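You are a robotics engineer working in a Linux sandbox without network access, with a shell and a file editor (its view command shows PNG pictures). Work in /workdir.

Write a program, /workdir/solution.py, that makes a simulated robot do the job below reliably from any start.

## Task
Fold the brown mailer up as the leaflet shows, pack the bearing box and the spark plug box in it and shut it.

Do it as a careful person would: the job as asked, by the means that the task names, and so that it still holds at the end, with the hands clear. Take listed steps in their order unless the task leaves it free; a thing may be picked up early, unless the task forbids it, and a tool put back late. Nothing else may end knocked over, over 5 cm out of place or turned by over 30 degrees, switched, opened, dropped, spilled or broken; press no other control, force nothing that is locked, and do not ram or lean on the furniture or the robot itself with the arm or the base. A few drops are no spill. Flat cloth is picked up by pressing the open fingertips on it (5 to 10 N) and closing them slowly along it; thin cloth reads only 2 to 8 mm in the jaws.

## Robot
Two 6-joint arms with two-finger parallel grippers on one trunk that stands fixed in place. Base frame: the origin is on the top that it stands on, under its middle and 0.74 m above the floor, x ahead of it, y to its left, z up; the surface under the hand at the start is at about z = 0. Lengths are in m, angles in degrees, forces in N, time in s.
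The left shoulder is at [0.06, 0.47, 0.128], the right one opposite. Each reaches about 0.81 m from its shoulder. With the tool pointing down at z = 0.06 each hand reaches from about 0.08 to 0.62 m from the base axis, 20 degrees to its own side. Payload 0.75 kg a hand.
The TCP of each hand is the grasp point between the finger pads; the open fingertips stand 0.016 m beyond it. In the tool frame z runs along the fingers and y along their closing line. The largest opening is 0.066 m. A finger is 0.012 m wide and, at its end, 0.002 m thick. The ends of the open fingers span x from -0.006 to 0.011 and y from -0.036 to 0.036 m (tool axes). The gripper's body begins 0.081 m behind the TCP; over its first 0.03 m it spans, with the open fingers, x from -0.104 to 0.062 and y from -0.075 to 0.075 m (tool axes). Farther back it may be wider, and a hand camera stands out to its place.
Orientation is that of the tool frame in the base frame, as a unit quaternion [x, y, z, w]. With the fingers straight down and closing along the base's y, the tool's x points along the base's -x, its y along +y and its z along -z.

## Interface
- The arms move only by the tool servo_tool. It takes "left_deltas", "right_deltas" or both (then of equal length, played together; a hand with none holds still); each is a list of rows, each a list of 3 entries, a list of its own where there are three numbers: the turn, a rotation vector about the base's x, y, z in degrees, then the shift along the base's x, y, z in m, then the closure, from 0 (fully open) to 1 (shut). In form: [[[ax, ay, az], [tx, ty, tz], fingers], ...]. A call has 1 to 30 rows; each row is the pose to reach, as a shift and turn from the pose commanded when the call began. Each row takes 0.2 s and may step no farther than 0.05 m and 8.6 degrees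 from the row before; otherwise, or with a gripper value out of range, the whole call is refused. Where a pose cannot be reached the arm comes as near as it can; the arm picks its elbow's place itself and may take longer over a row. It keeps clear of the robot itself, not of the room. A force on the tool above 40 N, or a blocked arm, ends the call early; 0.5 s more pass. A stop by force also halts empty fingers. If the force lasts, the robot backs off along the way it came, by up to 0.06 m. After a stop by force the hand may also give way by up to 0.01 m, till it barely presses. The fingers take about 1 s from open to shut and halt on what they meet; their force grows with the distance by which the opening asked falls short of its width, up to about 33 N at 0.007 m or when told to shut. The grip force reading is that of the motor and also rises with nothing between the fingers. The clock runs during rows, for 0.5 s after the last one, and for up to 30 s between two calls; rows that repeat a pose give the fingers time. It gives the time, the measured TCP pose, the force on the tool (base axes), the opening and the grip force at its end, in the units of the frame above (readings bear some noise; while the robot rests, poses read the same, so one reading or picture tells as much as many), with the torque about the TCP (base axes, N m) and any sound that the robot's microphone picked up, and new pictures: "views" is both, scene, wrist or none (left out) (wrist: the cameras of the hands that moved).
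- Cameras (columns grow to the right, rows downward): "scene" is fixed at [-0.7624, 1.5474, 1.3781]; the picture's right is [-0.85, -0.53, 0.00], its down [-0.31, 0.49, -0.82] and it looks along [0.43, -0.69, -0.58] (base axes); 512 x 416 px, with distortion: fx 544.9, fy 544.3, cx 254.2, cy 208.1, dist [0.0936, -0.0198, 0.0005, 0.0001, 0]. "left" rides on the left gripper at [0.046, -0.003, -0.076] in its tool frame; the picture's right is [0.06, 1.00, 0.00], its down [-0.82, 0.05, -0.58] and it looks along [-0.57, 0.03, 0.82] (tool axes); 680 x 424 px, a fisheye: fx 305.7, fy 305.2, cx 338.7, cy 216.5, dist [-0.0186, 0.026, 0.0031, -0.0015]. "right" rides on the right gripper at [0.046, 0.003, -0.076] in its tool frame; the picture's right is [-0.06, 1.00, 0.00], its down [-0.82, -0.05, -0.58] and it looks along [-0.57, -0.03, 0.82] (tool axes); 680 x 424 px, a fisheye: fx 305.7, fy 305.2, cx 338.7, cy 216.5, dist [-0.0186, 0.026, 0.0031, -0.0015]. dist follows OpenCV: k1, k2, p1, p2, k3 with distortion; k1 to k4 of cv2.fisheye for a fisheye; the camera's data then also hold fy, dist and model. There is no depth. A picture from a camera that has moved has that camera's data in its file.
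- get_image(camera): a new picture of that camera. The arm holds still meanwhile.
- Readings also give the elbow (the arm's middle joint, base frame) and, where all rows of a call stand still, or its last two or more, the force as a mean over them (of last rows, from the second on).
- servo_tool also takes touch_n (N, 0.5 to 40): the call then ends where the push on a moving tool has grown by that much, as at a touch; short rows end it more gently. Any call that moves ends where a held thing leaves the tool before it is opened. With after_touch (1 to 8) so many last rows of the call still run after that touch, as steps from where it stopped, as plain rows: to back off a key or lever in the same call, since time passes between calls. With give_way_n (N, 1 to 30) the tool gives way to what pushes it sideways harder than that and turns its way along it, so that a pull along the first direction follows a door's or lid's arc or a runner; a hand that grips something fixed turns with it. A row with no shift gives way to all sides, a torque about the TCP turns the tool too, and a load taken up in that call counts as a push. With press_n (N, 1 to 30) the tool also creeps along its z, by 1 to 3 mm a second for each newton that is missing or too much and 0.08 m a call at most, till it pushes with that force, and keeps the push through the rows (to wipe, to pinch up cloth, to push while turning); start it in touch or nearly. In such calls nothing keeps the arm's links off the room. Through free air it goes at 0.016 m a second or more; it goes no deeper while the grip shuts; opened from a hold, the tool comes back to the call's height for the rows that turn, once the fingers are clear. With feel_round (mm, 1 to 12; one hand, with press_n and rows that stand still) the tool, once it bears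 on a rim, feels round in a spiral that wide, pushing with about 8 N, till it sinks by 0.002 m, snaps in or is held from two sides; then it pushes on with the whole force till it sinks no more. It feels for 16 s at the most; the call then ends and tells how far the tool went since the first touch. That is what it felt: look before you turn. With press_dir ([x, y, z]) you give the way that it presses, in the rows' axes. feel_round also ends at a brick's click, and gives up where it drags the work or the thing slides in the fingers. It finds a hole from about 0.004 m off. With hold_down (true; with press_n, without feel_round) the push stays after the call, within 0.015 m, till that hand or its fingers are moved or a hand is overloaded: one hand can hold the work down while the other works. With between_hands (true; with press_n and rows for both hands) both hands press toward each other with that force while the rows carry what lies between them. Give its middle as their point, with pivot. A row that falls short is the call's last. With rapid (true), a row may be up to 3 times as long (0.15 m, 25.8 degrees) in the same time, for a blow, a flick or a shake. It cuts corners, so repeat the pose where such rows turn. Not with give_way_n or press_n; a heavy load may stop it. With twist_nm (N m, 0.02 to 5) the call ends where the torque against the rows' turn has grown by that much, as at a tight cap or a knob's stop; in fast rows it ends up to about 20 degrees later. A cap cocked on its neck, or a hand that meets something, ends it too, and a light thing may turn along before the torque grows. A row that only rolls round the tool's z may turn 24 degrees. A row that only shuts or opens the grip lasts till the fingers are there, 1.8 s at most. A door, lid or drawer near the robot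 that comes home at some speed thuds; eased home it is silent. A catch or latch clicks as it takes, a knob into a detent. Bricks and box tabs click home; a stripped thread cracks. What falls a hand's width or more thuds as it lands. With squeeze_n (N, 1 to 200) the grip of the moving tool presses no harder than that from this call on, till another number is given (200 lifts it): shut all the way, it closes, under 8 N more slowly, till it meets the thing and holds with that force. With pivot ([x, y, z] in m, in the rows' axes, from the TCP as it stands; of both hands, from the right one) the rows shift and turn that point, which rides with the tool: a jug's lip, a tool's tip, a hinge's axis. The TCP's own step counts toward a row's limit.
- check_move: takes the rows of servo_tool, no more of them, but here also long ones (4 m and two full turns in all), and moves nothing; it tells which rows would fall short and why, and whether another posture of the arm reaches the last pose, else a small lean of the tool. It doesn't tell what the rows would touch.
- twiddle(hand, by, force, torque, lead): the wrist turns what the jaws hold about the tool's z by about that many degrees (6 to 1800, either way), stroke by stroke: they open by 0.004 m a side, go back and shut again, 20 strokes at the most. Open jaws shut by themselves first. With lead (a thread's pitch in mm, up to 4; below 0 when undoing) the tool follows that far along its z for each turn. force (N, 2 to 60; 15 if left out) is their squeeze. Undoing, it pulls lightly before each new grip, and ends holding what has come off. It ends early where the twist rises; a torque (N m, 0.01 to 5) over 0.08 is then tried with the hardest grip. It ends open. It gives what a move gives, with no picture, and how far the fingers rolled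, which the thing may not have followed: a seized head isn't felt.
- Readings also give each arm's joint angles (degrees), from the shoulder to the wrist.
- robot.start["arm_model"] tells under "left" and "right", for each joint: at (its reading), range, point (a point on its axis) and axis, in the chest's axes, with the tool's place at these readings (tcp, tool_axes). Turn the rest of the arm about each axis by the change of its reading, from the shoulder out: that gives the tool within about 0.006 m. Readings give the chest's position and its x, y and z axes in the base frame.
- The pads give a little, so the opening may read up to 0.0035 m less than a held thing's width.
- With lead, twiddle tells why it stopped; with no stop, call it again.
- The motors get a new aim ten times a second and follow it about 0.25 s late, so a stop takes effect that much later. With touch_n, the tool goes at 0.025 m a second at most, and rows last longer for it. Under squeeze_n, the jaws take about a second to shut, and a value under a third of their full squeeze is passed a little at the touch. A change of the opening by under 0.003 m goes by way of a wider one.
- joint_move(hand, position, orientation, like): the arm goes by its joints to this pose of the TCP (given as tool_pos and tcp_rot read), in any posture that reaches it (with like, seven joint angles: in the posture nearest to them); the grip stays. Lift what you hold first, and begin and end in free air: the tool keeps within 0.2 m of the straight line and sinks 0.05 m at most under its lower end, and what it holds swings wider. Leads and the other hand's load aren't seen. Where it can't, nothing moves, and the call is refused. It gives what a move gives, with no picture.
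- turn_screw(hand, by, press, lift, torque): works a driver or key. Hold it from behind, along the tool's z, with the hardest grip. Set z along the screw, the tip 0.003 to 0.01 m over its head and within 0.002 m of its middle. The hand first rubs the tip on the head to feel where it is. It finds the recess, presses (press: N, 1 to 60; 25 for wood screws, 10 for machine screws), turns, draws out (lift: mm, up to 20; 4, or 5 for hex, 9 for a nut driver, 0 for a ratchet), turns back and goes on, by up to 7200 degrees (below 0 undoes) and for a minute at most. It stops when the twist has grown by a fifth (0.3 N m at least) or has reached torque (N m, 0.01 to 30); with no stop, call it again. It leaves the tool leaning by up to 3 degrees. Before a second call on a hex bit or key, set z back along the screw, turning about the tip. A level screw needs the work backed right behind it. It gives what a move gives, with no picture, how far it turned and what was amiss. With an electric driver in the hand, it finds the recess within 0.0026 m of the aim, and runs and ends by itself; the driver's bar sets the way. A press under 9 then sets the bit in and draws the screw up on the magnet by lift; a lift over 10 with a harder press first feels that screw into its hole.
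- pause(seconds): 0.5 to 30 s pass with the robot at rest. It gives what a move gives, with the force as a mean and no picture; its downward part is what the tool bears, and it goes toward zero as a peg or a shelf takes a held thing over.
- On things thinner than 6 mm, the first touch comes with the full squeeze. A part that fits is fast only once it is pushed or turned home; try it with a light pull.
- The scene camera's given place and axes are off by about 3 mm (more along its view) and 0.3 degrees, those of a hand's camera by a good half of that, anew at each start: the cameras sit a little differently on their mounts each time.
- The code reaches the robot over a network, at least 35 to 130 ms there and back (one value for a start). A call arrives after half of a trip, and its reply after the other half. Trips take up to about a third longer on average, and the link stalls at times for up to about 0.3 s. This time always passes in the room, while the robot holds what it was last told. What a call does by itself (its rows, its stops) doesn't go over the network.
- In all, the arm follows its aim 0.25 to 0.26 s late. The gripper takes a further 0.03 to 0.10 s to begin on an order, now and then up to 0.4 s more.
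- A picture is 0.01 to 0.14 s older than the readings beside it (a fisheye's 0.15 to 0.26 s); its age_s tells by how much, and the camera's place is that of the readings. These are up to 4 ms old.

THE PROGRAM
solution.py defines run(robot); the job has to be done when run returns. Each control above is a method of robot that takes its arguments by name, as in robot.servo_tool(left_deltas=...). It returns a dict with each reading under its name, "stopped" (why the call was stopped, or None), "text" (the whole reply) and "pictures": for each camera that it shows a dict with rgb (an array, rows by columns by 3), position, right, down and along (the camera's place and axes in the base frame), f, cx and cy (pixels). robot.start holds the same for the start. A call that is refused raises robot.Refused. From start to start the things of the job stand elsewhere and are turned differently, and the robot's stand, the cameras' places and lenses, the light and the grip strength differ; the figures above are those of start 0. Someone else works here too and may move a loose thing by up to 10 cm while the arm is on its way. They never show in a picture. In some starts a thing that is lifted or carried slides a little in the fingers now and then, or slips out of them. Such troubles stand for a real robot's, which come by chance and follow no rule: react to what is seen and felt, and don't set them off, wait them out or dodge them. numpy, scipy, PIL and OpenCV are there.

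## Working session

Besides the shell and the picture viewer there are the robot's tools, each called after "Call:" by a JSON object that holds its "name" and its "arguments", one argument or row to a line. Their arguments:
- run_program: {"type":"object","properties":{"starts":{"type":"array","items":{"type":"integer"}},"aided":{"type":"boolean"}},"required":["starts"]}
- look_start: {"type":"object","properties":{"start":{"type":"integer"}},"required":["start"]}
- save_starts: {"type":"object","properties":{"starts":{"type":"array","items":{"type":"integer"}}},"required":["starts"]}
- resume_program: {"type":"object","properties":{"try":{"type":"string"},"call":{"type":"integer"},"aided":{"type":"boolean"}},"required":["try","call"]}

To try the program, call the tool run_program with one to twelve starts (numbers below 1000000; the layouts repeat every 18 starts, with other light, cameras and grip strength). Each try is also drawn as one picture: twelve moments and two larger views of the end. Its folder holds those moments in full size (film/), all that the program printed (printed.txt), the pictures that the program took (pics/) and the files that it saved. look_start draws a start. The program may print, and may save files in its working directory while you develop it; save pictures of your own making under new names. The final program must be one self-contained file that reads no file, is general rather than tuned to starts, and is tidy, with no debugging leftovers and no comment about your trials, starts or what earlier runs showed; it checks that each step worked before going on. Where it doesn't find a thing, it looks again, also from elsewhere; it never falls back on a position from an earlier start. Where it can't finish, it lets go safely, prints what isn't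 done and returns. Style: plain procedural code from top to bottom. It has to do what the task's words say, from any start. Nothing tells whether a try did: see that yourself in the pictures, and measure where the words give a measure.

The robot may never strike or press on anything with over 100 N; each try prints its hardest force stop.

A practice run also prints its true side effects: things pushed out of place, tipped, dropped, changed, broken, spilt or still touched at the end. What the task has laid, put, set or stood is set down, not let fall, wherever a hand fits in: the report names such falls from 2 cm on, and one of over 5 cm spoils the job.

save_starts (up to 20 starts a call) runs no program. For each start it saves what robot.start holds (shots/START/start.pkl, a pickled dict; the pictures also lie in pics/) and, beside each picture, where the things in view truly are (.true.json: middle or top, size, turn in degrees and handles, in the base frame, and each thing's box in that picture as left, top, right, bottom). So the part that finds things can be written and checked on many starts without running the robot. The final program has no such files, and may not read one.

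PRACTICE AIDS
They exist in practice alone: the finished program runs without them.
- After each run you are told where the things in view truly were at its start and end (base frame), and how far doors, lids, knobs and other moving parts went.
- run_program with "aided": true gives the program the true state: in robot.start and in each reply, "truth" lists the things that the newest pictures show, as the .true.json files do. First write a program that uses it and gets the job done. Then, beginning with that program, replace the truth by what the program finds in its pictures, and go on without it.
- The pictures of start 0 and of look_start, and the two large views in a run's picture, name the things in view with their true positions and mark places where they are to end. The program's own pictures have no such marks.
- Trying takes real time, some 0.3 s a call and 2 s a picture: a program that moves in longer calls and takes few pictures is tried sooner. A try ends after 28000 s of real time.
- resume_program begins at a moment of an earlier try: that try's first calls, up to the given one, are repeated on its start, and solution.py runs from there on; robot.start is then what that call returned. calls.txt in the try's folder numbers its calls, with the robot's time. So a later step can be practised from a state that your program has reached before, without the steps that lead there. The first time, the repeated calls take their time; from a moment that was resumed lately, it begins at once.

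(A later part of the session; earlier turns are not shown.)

View /workdir/runs/074_start3/film.png

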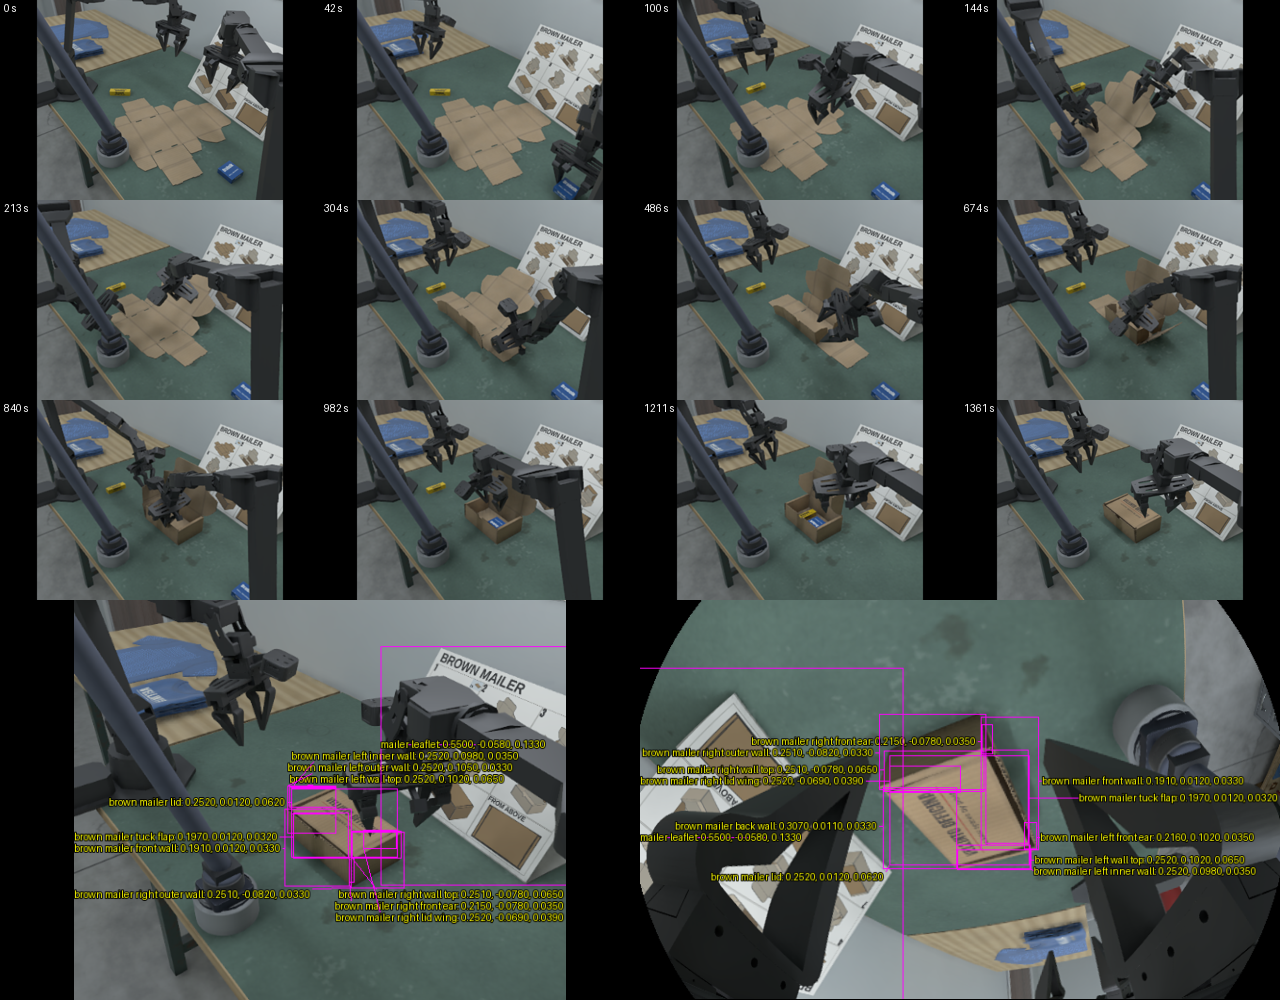

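```bash
cd /workdir; for s in 3 12 17; do echo "# $s"; grep -vE "^>|\.raise_[sf]|\.roll|\.prise|\.erect|\.bend_wi|slide_blank|fold_ear" runs/074_start$s/log.txt | awk '/look_at_box spb [0-9][0-9] |look_at_box bb [0-9][0-9] /{next} {print}' | cut -c1-130; done
```

```text
# 3
    find_boxes bb 15 (238,-274,-1) e(1,1,0) [0.0, 0.0, 0.96]
    find_boxes spb 15 (207,304,139) e(1,1,0) [0.97]
  start_back_wall n=80 t=171 (114,51,-91) e(-3,3,0.3) [2% 281/287] bw=34? lid=11 tf=3?
  raise_front_wall n=119 t=272 (201,51,-90) e(-3,3,0.2) [2% 334/337] fw=88 bw=27? lfe=-13 rfe=-13
  raise_back_wall n=145 t=357 (208,66,-90) e(-3,2,0.1) [2% 355/371] bw=87? lbe=-9 rbe=-9?
  raise_side n=259 t=665 (250,3,-90) e(-3,2,-0.2) [2% 315/330] fw=87? row=49 rwt=9/1 riw=-6/1
  erect_back_wall n=279 t=708 (250,3,-90) e(-2,2,-0.1) [2% 318/331] bw=86? lid=-1? rwt=8/1
    312  stopped in row 5 (right hand): the held thing left the tool; the commanded pose is now the measured one
    319 click, click 
  lock_side n=328 t=805 (250,3,-90) e(-1,3,-0.3) [2% 308/332] rbe=82/90 row=82/90 rwt=69/80 riw=88/99
  raise_side n=363 t=863 (252,5,-91) e(-2,3,-0.6) [2% 305/320] low=47 lwt=12/1 liw=-9/1
    389  stopped in row 4 (left hand): the held thing left the tool; the commanded pose is now the measured one
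    396 click, click 
  lock_side n=406 t=942 (253,9,-91) e(-3,3,-0.6) [2% 289/333] tf=-1? lbe=82/90 low=83/90 lwt=77/80 liw=86/99
    look_at_box bb 408 (209,-346,1) e(1,2,-0) [0.96]
    look_at_box bb 422 NOT FOUND [0.77]
    find_boxes bb 425 NOT FOUND [0.0, 0.0, 0.56, 0.48]
    find_boxes bb 429 (256,-22,-0) e(5,-5,-0) [0.0, 0.0, 0.95, 0.0, 0.74]
  pack n=432 t=1002 (253,8,-91) e(-2,3,-0.5) [2% 302/320] 
    look_at_box spb 434 (209,346,-0) e(0,2,-0) [0.94]
    look_at_box spb 447 NOT FOUND [0.56]
    find_boxes spb 450 NOT FOUND [0.65]
    find_boxes spb 454 NOT FOUND [0.62, 0.73]
    find_boxes spb 457 (254,49,1) e(6,8,2) [0.66, 0.89]
  pack n=460 t=1062 (253,8,-90) e(-2,2,-0.5) [2% 301/323] 
  bend_wing n=483 t=1109 (255,7,-90) e(-2,3,-0.3) [2% 319/336] rlw=59
      .flatten r491 [-2 -1 0 59 91 86] tip 118 79 120 F -2 3 1 op 66/0 M 2 -2 2 t0
      .flatten r493 [-2 -1 0 122 91 86] tip 66 67 119 F 6 -3 -1 op 66/1 M 2 -2 2 t0
      .flatten r495 [0 -1 0 161 91 86] tip 48 58 116 F 2 -2 0 op 15/2 M 2 -2 2 t0
      .flatten r498 [-1 -1 0 94 91 86] tip 47 35 113 F -1 4 -2 op 64/0 M 2 -2 2 t0
  flatten_wing n=505 t=1158 (255,7,-91) e(-3,3,0.2) [2% 316/333] rlw=93
    518  stopped in row 8 (left hand): the held thing left the tool; the commanded pose is now the measured one
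  bend_wing n=533 t=1211 (255,10,-91) e(-2,2,0.2) [2% 324/337] llw=59
      .flatten l540 [-1 -1 60 94 91 86] tip -120 75 119 F -4 -6 -1 op 66/0 M 2 -2 2 t0
      .flatten l542 [-2 -1 122 94 91 86] tip -66 64 120 F -1 -2 -1 op 66/0 M 2 -2 2 t0
      .flatten l544 [0 -1 164 94 91 86] tip -47 58 117 F -2 1 0 op 14/1 M 2 -3 2 t0
      .flatten l547 [-1 -1 94 94 91 86] tip -48 34 115 F 0 0 -2 op 64/0 M 2 -3 2 t0
  flatten_wing n=554 t=1258 (254,11,-91) e(-2,2,-0.6) [2% 333/343] llw=96
      .bend_tu l563 [0 -1 94 94 91 86] tip -20 71 189 F -5 -3 -3 op 4/0 M 2 -2 2 t0
      .bend_tu l565 [9 86 94 94 91 86] tip -19 45 174 F 2 -1 3 op 4/2 M 2 -2 2 t0
      .bend_tu l568 [3 49 94 94 91 86] tip -19 53 179 F -1 -1 -3 op 12/0 M 2 -2 2 t0
      .bend_tu l570 [2 49 94 94 91 86] tip -19 52 179 F 0 -1 -5 op 30/0 M 2 -2 2 t0
  bend_tuck n=576 t=1305 (254,12,-91) e(-2,2,-0.5) [2% 322/335] lid=3? tf=48
      .shut_li l584 [2 49 94 94 91 86] tip 20 71 196 F 10 9 2 op 56/0 M 2 -2 2 t0
      .shut_li l588 [20 84 94 94 91 86] tip 20 24 156 F 5 3 1 op 56/1 M 2 -2 2 t0
      .shut_li l590 [22 107 94 94 91 86] tip 20 26 141 F -7 -7 -1 op 56/1 M 2 -2 2 t0
      .shut_li l592 [22 118 94 94 91 90] tip 19 12 126 F 2 2 2 op 56/1 M 2 -2 2 t0
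      .shut_li l594 [33 121 94 94 91 91] tip 18 0 112 F 1 2 1 op 56/2 M 2 -2 2 t0
      .shut_li l596 [48 121 94 94 91 91] tip 18 -9 96 F 9 4 8 op 56/2 M 2 -2 2 t0
      .shut_li l598 [61 121 94 94 91 91] tip 18 -16 81 F 4 1 3 op 56/2 M 2 -2 2 t0
      .shut_li l600 [91 88 94 94 83 91] tip 16 -30 66 F -3 1 14 op 60/0 M 2 -2 2 t0
      .shut_li l603 [91 88 94 94 83 91] tip 20 -35 70 F -2 -1 0 op 62/0 M 2 -3 2 t0
  shut_lid n=609 t=1361 (253,14,-90) e(-2,2,-0.4) [2% 300/315] bw=91? lid=109? tf=91?
!! The mailer is folded, packed and shut.
END 609 real 1582 cpu 30
# 12
    find_boxes bb 15 (223,-259,16) e(4,-1,0) [0.81]
    find_boxes spb 15 (289,384,16) e(8,-1,-0) [0.97]
  start_back_wall n=74 t=164 (114,49,-91) e(-0,6,-0.6) [2% 293/295] lid=12?
  start_back_wall n=94 t=219 (113,49,-91) e(0,5,-0.6) [2% 267/275] bw=30? lid=16
  raise_front_wall n=131 t=318 (201,50,-90) e(0,6,-0.3) [2% 335/338] fw=88 bw=24? lfe=-12 rfe=-13
  raise_back_wall n=157 t=403 (208,70,-90) e(0,5,-0.0) [2% 344/358] bw=88? tf=-2 lbe=-10 rbe=-9?
  raise_side n=272 t=716 (249,3,-90) e(1,5,0.1) [2% 345/356] fw=87? row=48 rwt=9/1 riw=-6/1
  erect_back_wall n=291 t=758 (249,3,-90) e(1,5,-0.7) [2% 350/361] bw=86? lid=-2? rwt=9/1
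    327 click, click stopped in row 3 (right hand): the held thing left the tool; the commanded pose is now the measured one
  lock_side n=342 t=858 (248,1,-90) e(2,5,-0.7) [2% 320/352] rbe=82/90 row=84/90 rwt=67/85 riw=95
  raise_side n=378 t=918 (250,3,-90) e(1,6,0.2) [2% 329/340] fw=90? low=48 lwt=8/1 liw=-6/1
    405  stopped in row 4 (left hand): the held thing left the tool; the commanded pose is now the measured one
    411 click, click 
  lock_side n=421 t=998 (251,7,-90) e(0,5,-0.4) [2% 314/355] lbe=82/90 low=84/90 lwt=76/81 liw=87/98
    look_at_box bb 423 (209,-345,0) e(3,0,0) [0.95]
    look_at_box bb 436 NOT FOUND [0.77]
    find_boxes bb 439 NOT FOUND [0.47, 0.43]
    find_boxes bb 443 (257,-21,1) e(9,-5,1) [0.0, 0.93, 0.0, 0.75]
  pack n=446 t=1056 (251,6,-90) e(1,5,-0.4) [2% 330/341] 
    look_at_box spb 448 (289,384,16) e(8,-1,-0) [0.95]
    look_at_box spb 462 NOT FOUND [0.54]
    find_boxes spb 465 NOT FOUND [0.54]
    find_boxes spb 469 NOT FOUND [0.57, 0.47]
    find_boxes spb 472 NOT FOUND [0.71, 0.8]
    find_boxes spb 475 NOT FOUND []
    find_boxes spb 479 NOT FOUND [0.68, 0.69]
!! pack the spark plug box: find the spark plug box
  carry_out n=488 t=1143 (251,6,-90) e(1,5,-0.4) [2% 329/344] 
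  bend_wing n=512 t=1193 (252,5,-90) e(1,5,-0.4) [2% 348/363] rlw=60
      .flatten r520 [-2 0 0 60 91 86] tip 118 77 120 F 2 2 1 op 66/0 M 0 -5 2 t0
      .flatten r522 [-4 0 0 123 91 86] tip 64 68 121 F 3 -1 0 op 66/1 M 0 -5 2 t0
    523  stopped in row 16 (right hand): the held thing left the tool; the commanded pose is now the measured one
      .flatten r526 [0 0 0 162 91 86] tip 46 59 117 F 3 -2 0 op 16/1 M -1 -5 2 t0
      .flatten r529 [0 0 0 95 91 86] tip 46 36 114 F 1 -1 -5 op 64/0 M -1 -5 2 t0
  flatten_wing n=536 t=1244 (252,4,-90) e(0,5,-0.4) [2% 339/350] rlw=96
    549  stopped in row 9 (left hand): the held thing left the tool; the commanded pose is now the measured one
  bend_wing n=564 t=1297 (253,8,-90) e(0,5,-0.5) [2% 350/361] llw=58
      .flatten l572 [-1 0 60 95 91 86] tip -119 75 120 F -1 1 1 op 66/0 M -1 -5 2 t0
      .flatten l574 [-3 0 124 95 91 86] tip -63 66 121 F -2 -2 0 op 66/0 M -1 -5 2 t0
    575  stopped in row 17 (left hand): the held thing left the tool; the commanded pose is now the measured one
      .flatten l578 [1 0 162 95 91 86] tip -47 59 117 F -3 -4 -3 op 16/0 M -1 -5 2 t0
      .flatten l581 [0 0 96 95 91 86] tip -47 34 113 F 4 6 -2 op 65/0 M -1 -5 2 t0
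  flatten_wing n=588 t=1349 (253,10,-91) e(1,5,-0.7) [2% 353/366] lid=2? llw=96
      .bend_tu l596 [3 0 96 95 91 86] tip -21 65 191 F -8 -7 -4 op 3/1 M -1 -5 2 t0
      .bend_tu l598 [7 88 96 95 91 86] tip -19 48 174 F -9 -1 4 op 4/2 M -1 -4 2 t0
      .bend_tu l601 [4 50 96 95 91 86] tip -19 52 179 F 3 0 -2 op 12/0 M -1 -4 2 t0
      .bend_tu l603 [3 50 96 95 91 86] tip -19 53 179 F 10 2 0 op 30/0 M -1 -4 2 t0
  bend_tuck n=609 t=1395 (254,10,-91) e(0,5,0.1) [2% 343/354] tf=49
      .shut_li l615 [3 50 96 95 91 86] tip 20 69 196 F 5 4 0 op 56/0 M 0 -5 2 t0
      .shut_li l619 [20 85 96 95 91 86] tip 20 25 154 F 11 9 6 op 56/1 M 0 -5 2 t0
      .shut_li l621 [22 107 96 95 91 86] tip 20 26 139 F 2 0 3 op 57/2 M 0 -5 2 t0
      .shut_li l623 [29 114 96 95 91 88] tip 19 11 124 F 11 9 6 op 57/1 M 0 -5 2 t0
      .shut_li l625 [42 116 96 95 91 89] tip 19 -2 109 F 4 2 0 op 57/2 M 0 -5 2 t0
      .shut_li l627 [55 116 96 95 91 89] tip 19 -12 94 F 2 0 0 op 57/2 M 0 -5 2 t0
      .shut_li l629 [67 115 96 95 91 89] tip 18 -18 79 F -1 -1 2 op 57/1 M 0 -5 2 t0
      .shut_li l631 [91 88 96 95 89 91] tip 17 -37 66 F -2 1 18 op 64/0 M 0 -5 2 t0
      .shut_li l634 [91 88 96 95 89 91] tip 21 -35 70 F -1 -1 1 op 62/0 M 0 -5 2 t0
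  shut_lid n=640 t=1449 (253,10,-91) e(1,4,-0.0) [2% 314/321] bw=91? lid=109? tf=97?
!! The mailer is folded, packed and shut.
END 640 real 1656 cpu 32
# 17
    find_boxes bb 15 (47,-316,117) e(6,-3,0) [0.0, 0.86]
    find_boxes spb 15 (125,291,37) e(9,-4,0) [0.9]
  start_back_wall n=80 t=179 (112,48,-90) e(2,9,-0.2) [3% 278/281] bw=30 lid=16 tf=-4?
  raise_front_wall n=129 t=303 (209,50,-88) e(3,8,-0.4) [2% 348/353] fw=88 lfe=-14 rfe=-14
  raise_back_wall n=154 t=387 (211,66,-90) e(2,8,0.5) [2% 352/376] bw=88? lbe=-9 rbe=-9?
  raise_side n=269 t=702 (250,3,-90) e(3,9,0.4) [2% 360/367] fw=88? row=48
  erect_back_wall n=288 t=744 (250,3,-89) e(3,9,-0.4) [2% 362/372] bw=86? lid=-2?
    321  stopped in row 5 (right hand): the held thing left the tool; the commanded pose is now the measured one
    328 click, click 
  lock_side n=337 t=844 (248,2,-90) e(3,8,0.3) [2% 339/370] rbe=82/90 row=88 rwt=70/80 riw=88/99
  raise_side n=374 t=905 (249,4,-90) e(3,9,0.0) [2% 343/354] low=48
    398  stopped in row 5 (left hand): the held thing left the tool; the commanded pose is now the measured one
    403  stopped in row 3 (left hand): the held thing left the tool; the commanded pose is now the measured one
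    407 click, click 
  lock_side n=419 t=990 (250,8,-90) e(2,9,-0.2) [2% 346/364] low=85/90 lwt=72/81 liw=89/98
    look_at_box bb 421 (49,-315,28) e(8,-2,1) [0.95]
    look_at_box bb 423 (49,-314,27) e(8,-1,0) [0.96]
    look_at_box bb 436 NOT FOUND [0.79]
    find_boxes bb 439 NOT FOUND [0.0, 0.66, 0.4]
    find_boxes bb 443 (253,-20,-0) e(11,-7,1) [0.0, 0.0, 0.94, 0.0, 0.45]
  pack n=446 t=1046 (250,8,-90) e(2,9,-0.2) [2% 336/350] 
    look_at_box spb 448 (208,346,-0) e(10,-2,-0) [0.93]
    look_at_box spb 463 NOT FOUND [0.58]
    find_boxes spb 466 NOT FOUND [0.32, 0.53]
    find_boxes spb 470 NOT FOUND [0.68, 0.68]
    find_boxes spb 473 (254,48,-1) e(13,2,0) [0.81, 0.88]
  pack n=476 t=1110 (250,8,-90) e(2,9,-0.1) [2% 332/345] 
  bend_wing n=501 t=1160 (250,7,-90) e(2,9,-0.3) [2% 368/379] rlw=61
      .flatten r509 [-2 -1 0 62 91 86] tip 119 75 117 F 0 1 0 op 66/0 M -2 -9 2 t0
      .flatten r511 [-4 0 0 124 91 86] tip 64 66 121 F 2 -2 0 op 66/0 M -2 -9 2 t0
      .flatten r513 [-1 0 0 162 91 86] tip 48 59 118 F 2 -3 0 op 16/1 M -1 -9 2 t0
      .flatten r516 [-1 0 0 93 91 86] tip 46 35 114 F -3 2 -2 op 64/0 M -2 -9 2 t0
  flatten_wing n=523 t=1211 (249,6,-90) e(2,9,-0.2) [2% 347/358] lid=2? rlw=91
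  bend_wing n=547 t=1259 (249,7,-90) e(3,8,-0.4) [2% 354/369] llw=58/62
      .flatten l556 [-2 0 61 93 91 86] tip -119 77 120 F -2 0 1 op 66/0 M -5 -8 2 t0
      .flatten l558 [-3 0 124 93 91 86] tip -64 66 120 F -2 0 0 op 66/0 M -5 -8 2 t0
      .flatten l560 [2 0 165 93 91 86] tip -46 58 118 F -4 -7 -1 op 14/2 M -5 -8 2 t0
      .flatten l563 [-1 0 95 93 91 86] tip -46 36 115 F 1 1 -2 op 64/0 M -5 -8 2 t0
  flatten_wing n=570 t=1311 (250,10,-90) e(3,8,0.5) [2% 350/367] llw=98/95
      .bend_tu l579 [-1 0 95 93 91 86] tip -20 70 184 F 7 4 0 op 4/1 M -2 -8 2 t0
      .bend_tu l581 [5 89 95 93 91 86] tip -19 48 173 F -2 -2 2 op 4/3 M -3 -8 2 t0
      .bend_tu l584 [3 51 95 93 91 86] tip -19 52 180 F -3 0 -4 op 12/0 M -3 -8 2 t0
      .bend_tu l586 [3 51 95 93 91 86] tip -20 52 181 F 4 0 0 op 30/0 M -3 -8 2 t0
  bend_tuck n=592 t=1358 (251,11,-91) e(2,9,-0.1) [3% 314/342] tf=48/51
      .shut_li l598 [3 51 95 93 91 86] tip 19 71 195 F -3 -3 -7 op 56/0 M -2 -9 2 t0
      .shut_li l602 [18 84 95 93 91 86] tip 19 26 156 F 12 11 7 op 56/1 M -2 -9 2 t0
      .shut_li l604 [21 108 95 93 91 86] tip 20 26 140 F 0 -2 1 op 56/1 M -2 -9 2 t0
      .shut_li l606 [18 121 95 92 91 91] tip 18 13 125 F 8 5 1 op 55/4 M -2 -9 2 t0
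      .shut_li l608 [29 122 95 92 91 91] tip 18 2 111 F 0 1 2 op 58/2 M -2 -9 2 t0
      .shut_li l610 [43 124 95 92 91 91] tip 17 -7 97 F 3 3 3 op 56/3 M -2 -9 2 t0
      .shut_li l612 [57 124 95 92 91 91] tip 18 -14 81 F -2 0 3 op 56/2 M -2 -9 2 t0
      .shut_li l614 [92 88 95 92 89 91] tip 16 -37 65 F -5 -3 18 op 64/0 M -2 -9 2 t0
      .shut_li l617 [92 88 95 92 89 91] tip 21 -35 69 F 1 1 -1 op 62/0 M -2 -9 2 t0
  shut_lid n=623 t=1414 (250,12,-91) e(2,8,-0.0) [2% 319/320] bw=91? lid=105? tf=91?
!! The mailer is folded, packed and shut.
END 623 real 1618 cpu 31
```

```bash
cd /workdir; cat src/33_box_sight.py; cat src/30_sight.py
```

```text
# ---------------------------------------------------------------- the two boxes in pictures

BOXES = {"bearing box": np.array([0.052, 0.052, 0.018]), "spark plug box": np.array([0.088, 0.024, 0.021])}


def box_corners(name, T, margin=0):
    corners = np.array([(x, y, z) for z in (0, 1) for x in (-0.5, 0.5) for y in (-0.5, 0.5)])
    return apply(T, corners * (BOXES[name] + np.multiply(margin, (2, 2, 1))))


def patches_of(name, picture):
    """The outlines of what has this box's colour: blue for the bearing, yellow for the spark plug."""
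    red, green, blue = np.moveaxis(np.log(picture["colours"]), -1, 0)
    if name == "bearing box":
        coloured = (blue - green > 0.16) & (blue - red > 0.3)
    else:
        coloured = (green - blue > 0.42 + red - green) & (np.abs(red - green - 0.07) < 0.18) & (green > np.log(35))
    coloured = cv2.morphologyEx(cv2.medianBlur(np.uint8(coloured), 3), cv2.MORPH_CLOSE, np.ones((7, 7)))
    outlines = cv2.findContours(coloured, cv2.RETR_EXTERNAL, cv2.CHAIN_APPROX_SIMPLE)[0]
    return [cv2.convexHull(np.float32(outline)) for outline in outlines if cv2.contourArea(outline) > 350]


def point_under(picture, pixel, height):
    """The point at this height that shows at a pixel."""
    lens = np.array([(picture["f"], 0, picture["cx"]), (0, picture["fy"], picture["cy"]), (0, 0, 1)])
    flat = cv2.fisheye.undistortPoints(np.reshape(pixel, (1, 1, 2)).astype(float), lens, np.array(picture["dist"]))
    ray = picture["pose"][:3, :3] @ [*flat.ravel(), 1]
    return picture["pose"][:3, 3] + ray * (height - picture["pose"][2, 3]) / min(ray[2], -1e-3)


def fit_box(name, picture, patch):
    """The pose at which a box looks most like a patch, and the share of their pixels that the two have in common."""
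    def unlike(values):
        corners = box_corners(name, lying_at(*values * (0.001, 0.001, 0.03)))
        outline = cv2.convexHull(np.float32(project(picture, picture["pose"], corners)))
        common = cv2.intersectConvexConvex(outline, patch)[0]
        return -common / (cv2.contourArea(outline) + cv2.contourArea(patch) - common)

    x, y, _ = 1000 * point_under(picture, cv2.minAreaRect(patch)[0], BOXES[name][2] / 2)
    if not (-150 < x < 480 and abs(y) < 580):
        return 0, None
    begin = min((np.array([x, y, heading]) for heading in range(0, 105, 5)), key=unlike)
    best = minimize(unlike, begin, method="Nelder-Mead",
                    options=dict(initial_simplex=begin + 3 * np.eye(4, 3), xatol=0.1, fatol=1e-3))
    return -best.fun, lying_at(*best.x * (0.001, 0.001, 0.03))


def find_box(name, pictures):
    """Note where a box lies if these pictures show all of it, and tell whether they do."""
    found = [(cv2.contourArea(patch), *fit_box(name, picture, patch))
             for picture in pictures for patch in patches_of(name, picture)]
    S['found']=found
    found = [option for option in found if option[1] > 0.8]
    if found:
        S[name] = max(found, key=lambda option: option[0] * option[1] ** 8)[2]
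    return bool(found)


# ---------------------------------------------------------------- pictures

FINGER_OUTLINE = np.array([(10.6, 46, 1), (9.1, 33, 16), (-1.2, 33, 16), (-7.4, 34.9, 1)]) / 1000    # an open fingertip
BENCH_COLOUR = np.array([0.85, 1.0, 0.95])     # its red, green and blue in white light


def project(picture, pose, points):
    """The pixels at which a hand's camera with this pose sees points."""
    x, y, z = np.moveaxis((points - pose[:3, 3]) @ pose[:3, :3], -1, 0)
    side = np.hypot(x, y) + 1e-12
    angle = np.minimum(np.arctan2(side, z), 1.6)
    scale = angle * np.polyval([*picture["dist"][::-1], 1], angle ** 2) / side
    return np.stack([picture["f"] * x * scale + picture["cx"], picture["fy"] * y * scale + picture["cy"]], axis=-1)


def blurred(image, width):
    return cv2.GaussianBlur(np.float32(image), (0, 0), width)


def balance_for(rgb):
    """The gains that take a camera's colour cast out of its pictures and make the green bench as bright as 100."""
    pixels = blurred(rgb, 2).reshape(-1, 3) + 4
    pixels = pixels[(pixels[:, 1] > 50) & (pixels[:, 1] > 0.92 * pixels[:, 2])]
    red = pixels[:, 0] / pixels[:, 1]
    return 100 * BENCH_COLOUR / np.median(pixels[red < np.percentile(red, 3) * 1.06], axis=0)


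def sort_pixels(picture):
    """Add to a picture its colours, and for each pixel a vote: 1 for card, 0 where the robot or a box is in the way, else -1."""
    colours = (blurred(picture["rgb"], 0.8) + 4) * np.float32(S[picture["camera"]]["balance"])
    red, green, blue = np.moveaxis(np.log(blurred(colours, 0.8)), -1, 0)
    red, yellow, light = red - green, green - blue, np.log(colours.mean(axis=2))
    card = (red + 0.5 * yellow > 0.15) & (red > 0.06 + 0.12 * yellow) & (red < yellow + 0.12) & (yellow < 0.65)
    hidden = np.uint8((light < np.log(68)) & (red > -0.1) & ~card)
    hidden = cv2.morphologyEx(cv2.medianBlur(hidden, 5), cv2.MORPH_OPEN, np.ones((5, 5)))
    ring = 0.052 * np.array([(np.cos(a), np.sin(a), 0) for a in np.arange(12) * np.pi / 6])
    for z in np.arange(0, 0.3, 0.03):          # the mast
        outline = project(picture, picture["pose"], np.vstack([ring + Z * z, ring + Z * (z + 0.03)]))
        cv2.fillConvexPoly(hidden, cv2.convexHull(np.int32(outline)), 1)
    for name in BOXES.keys() & S.keys():
        outline = project(picture, picture["pose"], box_corners(name, S[name], 0.005))
        cv2.fillConvexPoly(hidden, cv2.convexHull(np.int32(outline)), 1)
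    picture.update(colours=colours, light=light, red=colours[..., 0] - colours[..., 1],
                   votes=np.float32(np.where(card, 1, np.where(hidden, 0, -1))))
    return picture


def sample(image, pixels):
    return cv2.remap(image, np.float32(pixels), None, cv2.INTER_LINEAR)


def normals_of(pixels, ahead):
    along = ahead - pixels
    return along[:, ::-1] * (1, -1) / (np.linalg.norm(along, axis=1, keepdims=True) + 1e-9)


def across(image, pixels, normals, steps):
    """For each pixel, a row of the image's values along its normal."""
    return sample(image, pixels[:, None] + normals[:, None] * np.asarray(steps)[:, None])


def peaks(strength, steps):
    """For each row of strength, the step at which it peaks and the peak's height."""
    height = strength.max(axis=1)
    near = np.abs(np.arange(len(steps)) - strength.argmax(axis=1)[:, None]) < 5
    weight = near * np.maximum(strength - 0.5 * height[:, None], 0) + 1e-12
    return weight @ steps / weight.sum(axis=1), height


def fit(misses, begin, likely, spread, tolerance, rounds=3):
    """The values near begin that make misses(values) small, with little regard for those beyond the tolerance.
    spread tells how far each may well lie from its likely value."""
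    values, steps = np.array(begin, float), np.diag(spread)[spread > 0]
    first = misses(values)
    J = np.array([misses(values + 1e-3 * step) - first for step in steps]) / 1e-3
    for k in range(rounds):
        miss_now = misses(values) if k else first
        weighted = J / (1 + (miss_now / tolerance) ** 2)
        off = (values - likely)[spread > 0] / spread[spread > 0]
        values -= np.linalg.solve(weighted @ J.T + np.eye(len(J)), weighted @ miss_now + off) @ steps
    return values


def fit_mount(hand, pictures):
    """Correct the place of a hand's camera by where it sees the fingertips, which are dark in every picture."""
    brightest = blurred(np.max([picture["rgb"].mean(axis=2) for picture in pictures], axis=0), 0.7)
    outlines = (FINGER_OUTLINE, FINGER_OUTLINE[::-1] * (1, -1, 1))
    points, ahead = (np.concatenate([np.linspace(a + (b - a) * begin, a + (b - a) * (begin + 0.6), 10)
                                     for outline in outlines for a, b in zip(outline, outline[1:])]) for begin in (0.2, 0.21))
    shift = np.zeros(3)

    def seen(shift, points):
        return project(pictures[0], frame(p=shift) @ S[hand]["mount"], points)

    for reach in (16, 8, 3):
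        pixels, steps = seen(shift, points), np.arange(-reach, reach + 0.1, 0.5)
        normals = normals_of(pixels, seen(shift, ahead))
        inside, outside = (across(brightest, pixels, normals, steps + side) for side in (1, -1))
        found = pixels + normals * peaks(outside - inside, steps)[0][:, None]
        shift = fit(lambda shift: ((seen(shift, points) - found) * normals).sum(axis=1), shift, 0, np.full(3, 0.003), reach / 4)
    S[hand]["mount"] = frame(p=shift) @ S[hand]["mount"]
```

```bash
cd /workdir; ls; wc -l src/*.py dev/*.py | tail -40; ls runs | tail -12
```

```text
__pycache__
dev
old
pics
runs
shots
solution.py
src
start0
view
    12 dev/t13.py
    19 dev/t14.py
    13 dev/t15.py
    11 dev/t16.py
    15 dev/t17.py
    13 dev/t18.py
     8 dev/t19.py
    29 dev/t2.py
    12 dev/t20.py
    23 dev/t21.py
    19 dev/t22.py
    15 dev/t23.py
    10 dev/t24.py
    23 dev/t25.py
    15 dev/t26.py
    26 dev/t27.py
     8 dev/t28.py
    14 dev/t29.py
    16 dev/t3.py
    12 dev/t30.py
     5 dev/t31.py
    18 dev/t32.py
    24 dev/t33.py
    16 dev/t34.py
    14 dev/t35.py
     6 dev/t36.py
     8 dev/t37.py
    22 dev/t38.py
    18 dev/t39.py
    13 dev/t4.py
     8 dev/t40.py
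    13 dev/t41.py
     8 dev/t42.py
    15 dev/t5.py
     5 dev/t6.py
    16 dev/t7.py
    21 dev/t8.py
     8 dev/t9.py
    78 dev/viz.py
  2982 total
072_start17
072_start3
072_start4
072_start7
072_start8
073_start0
073_start12
073_start3
074_start0
074_start12
074_start17
074_start3
```

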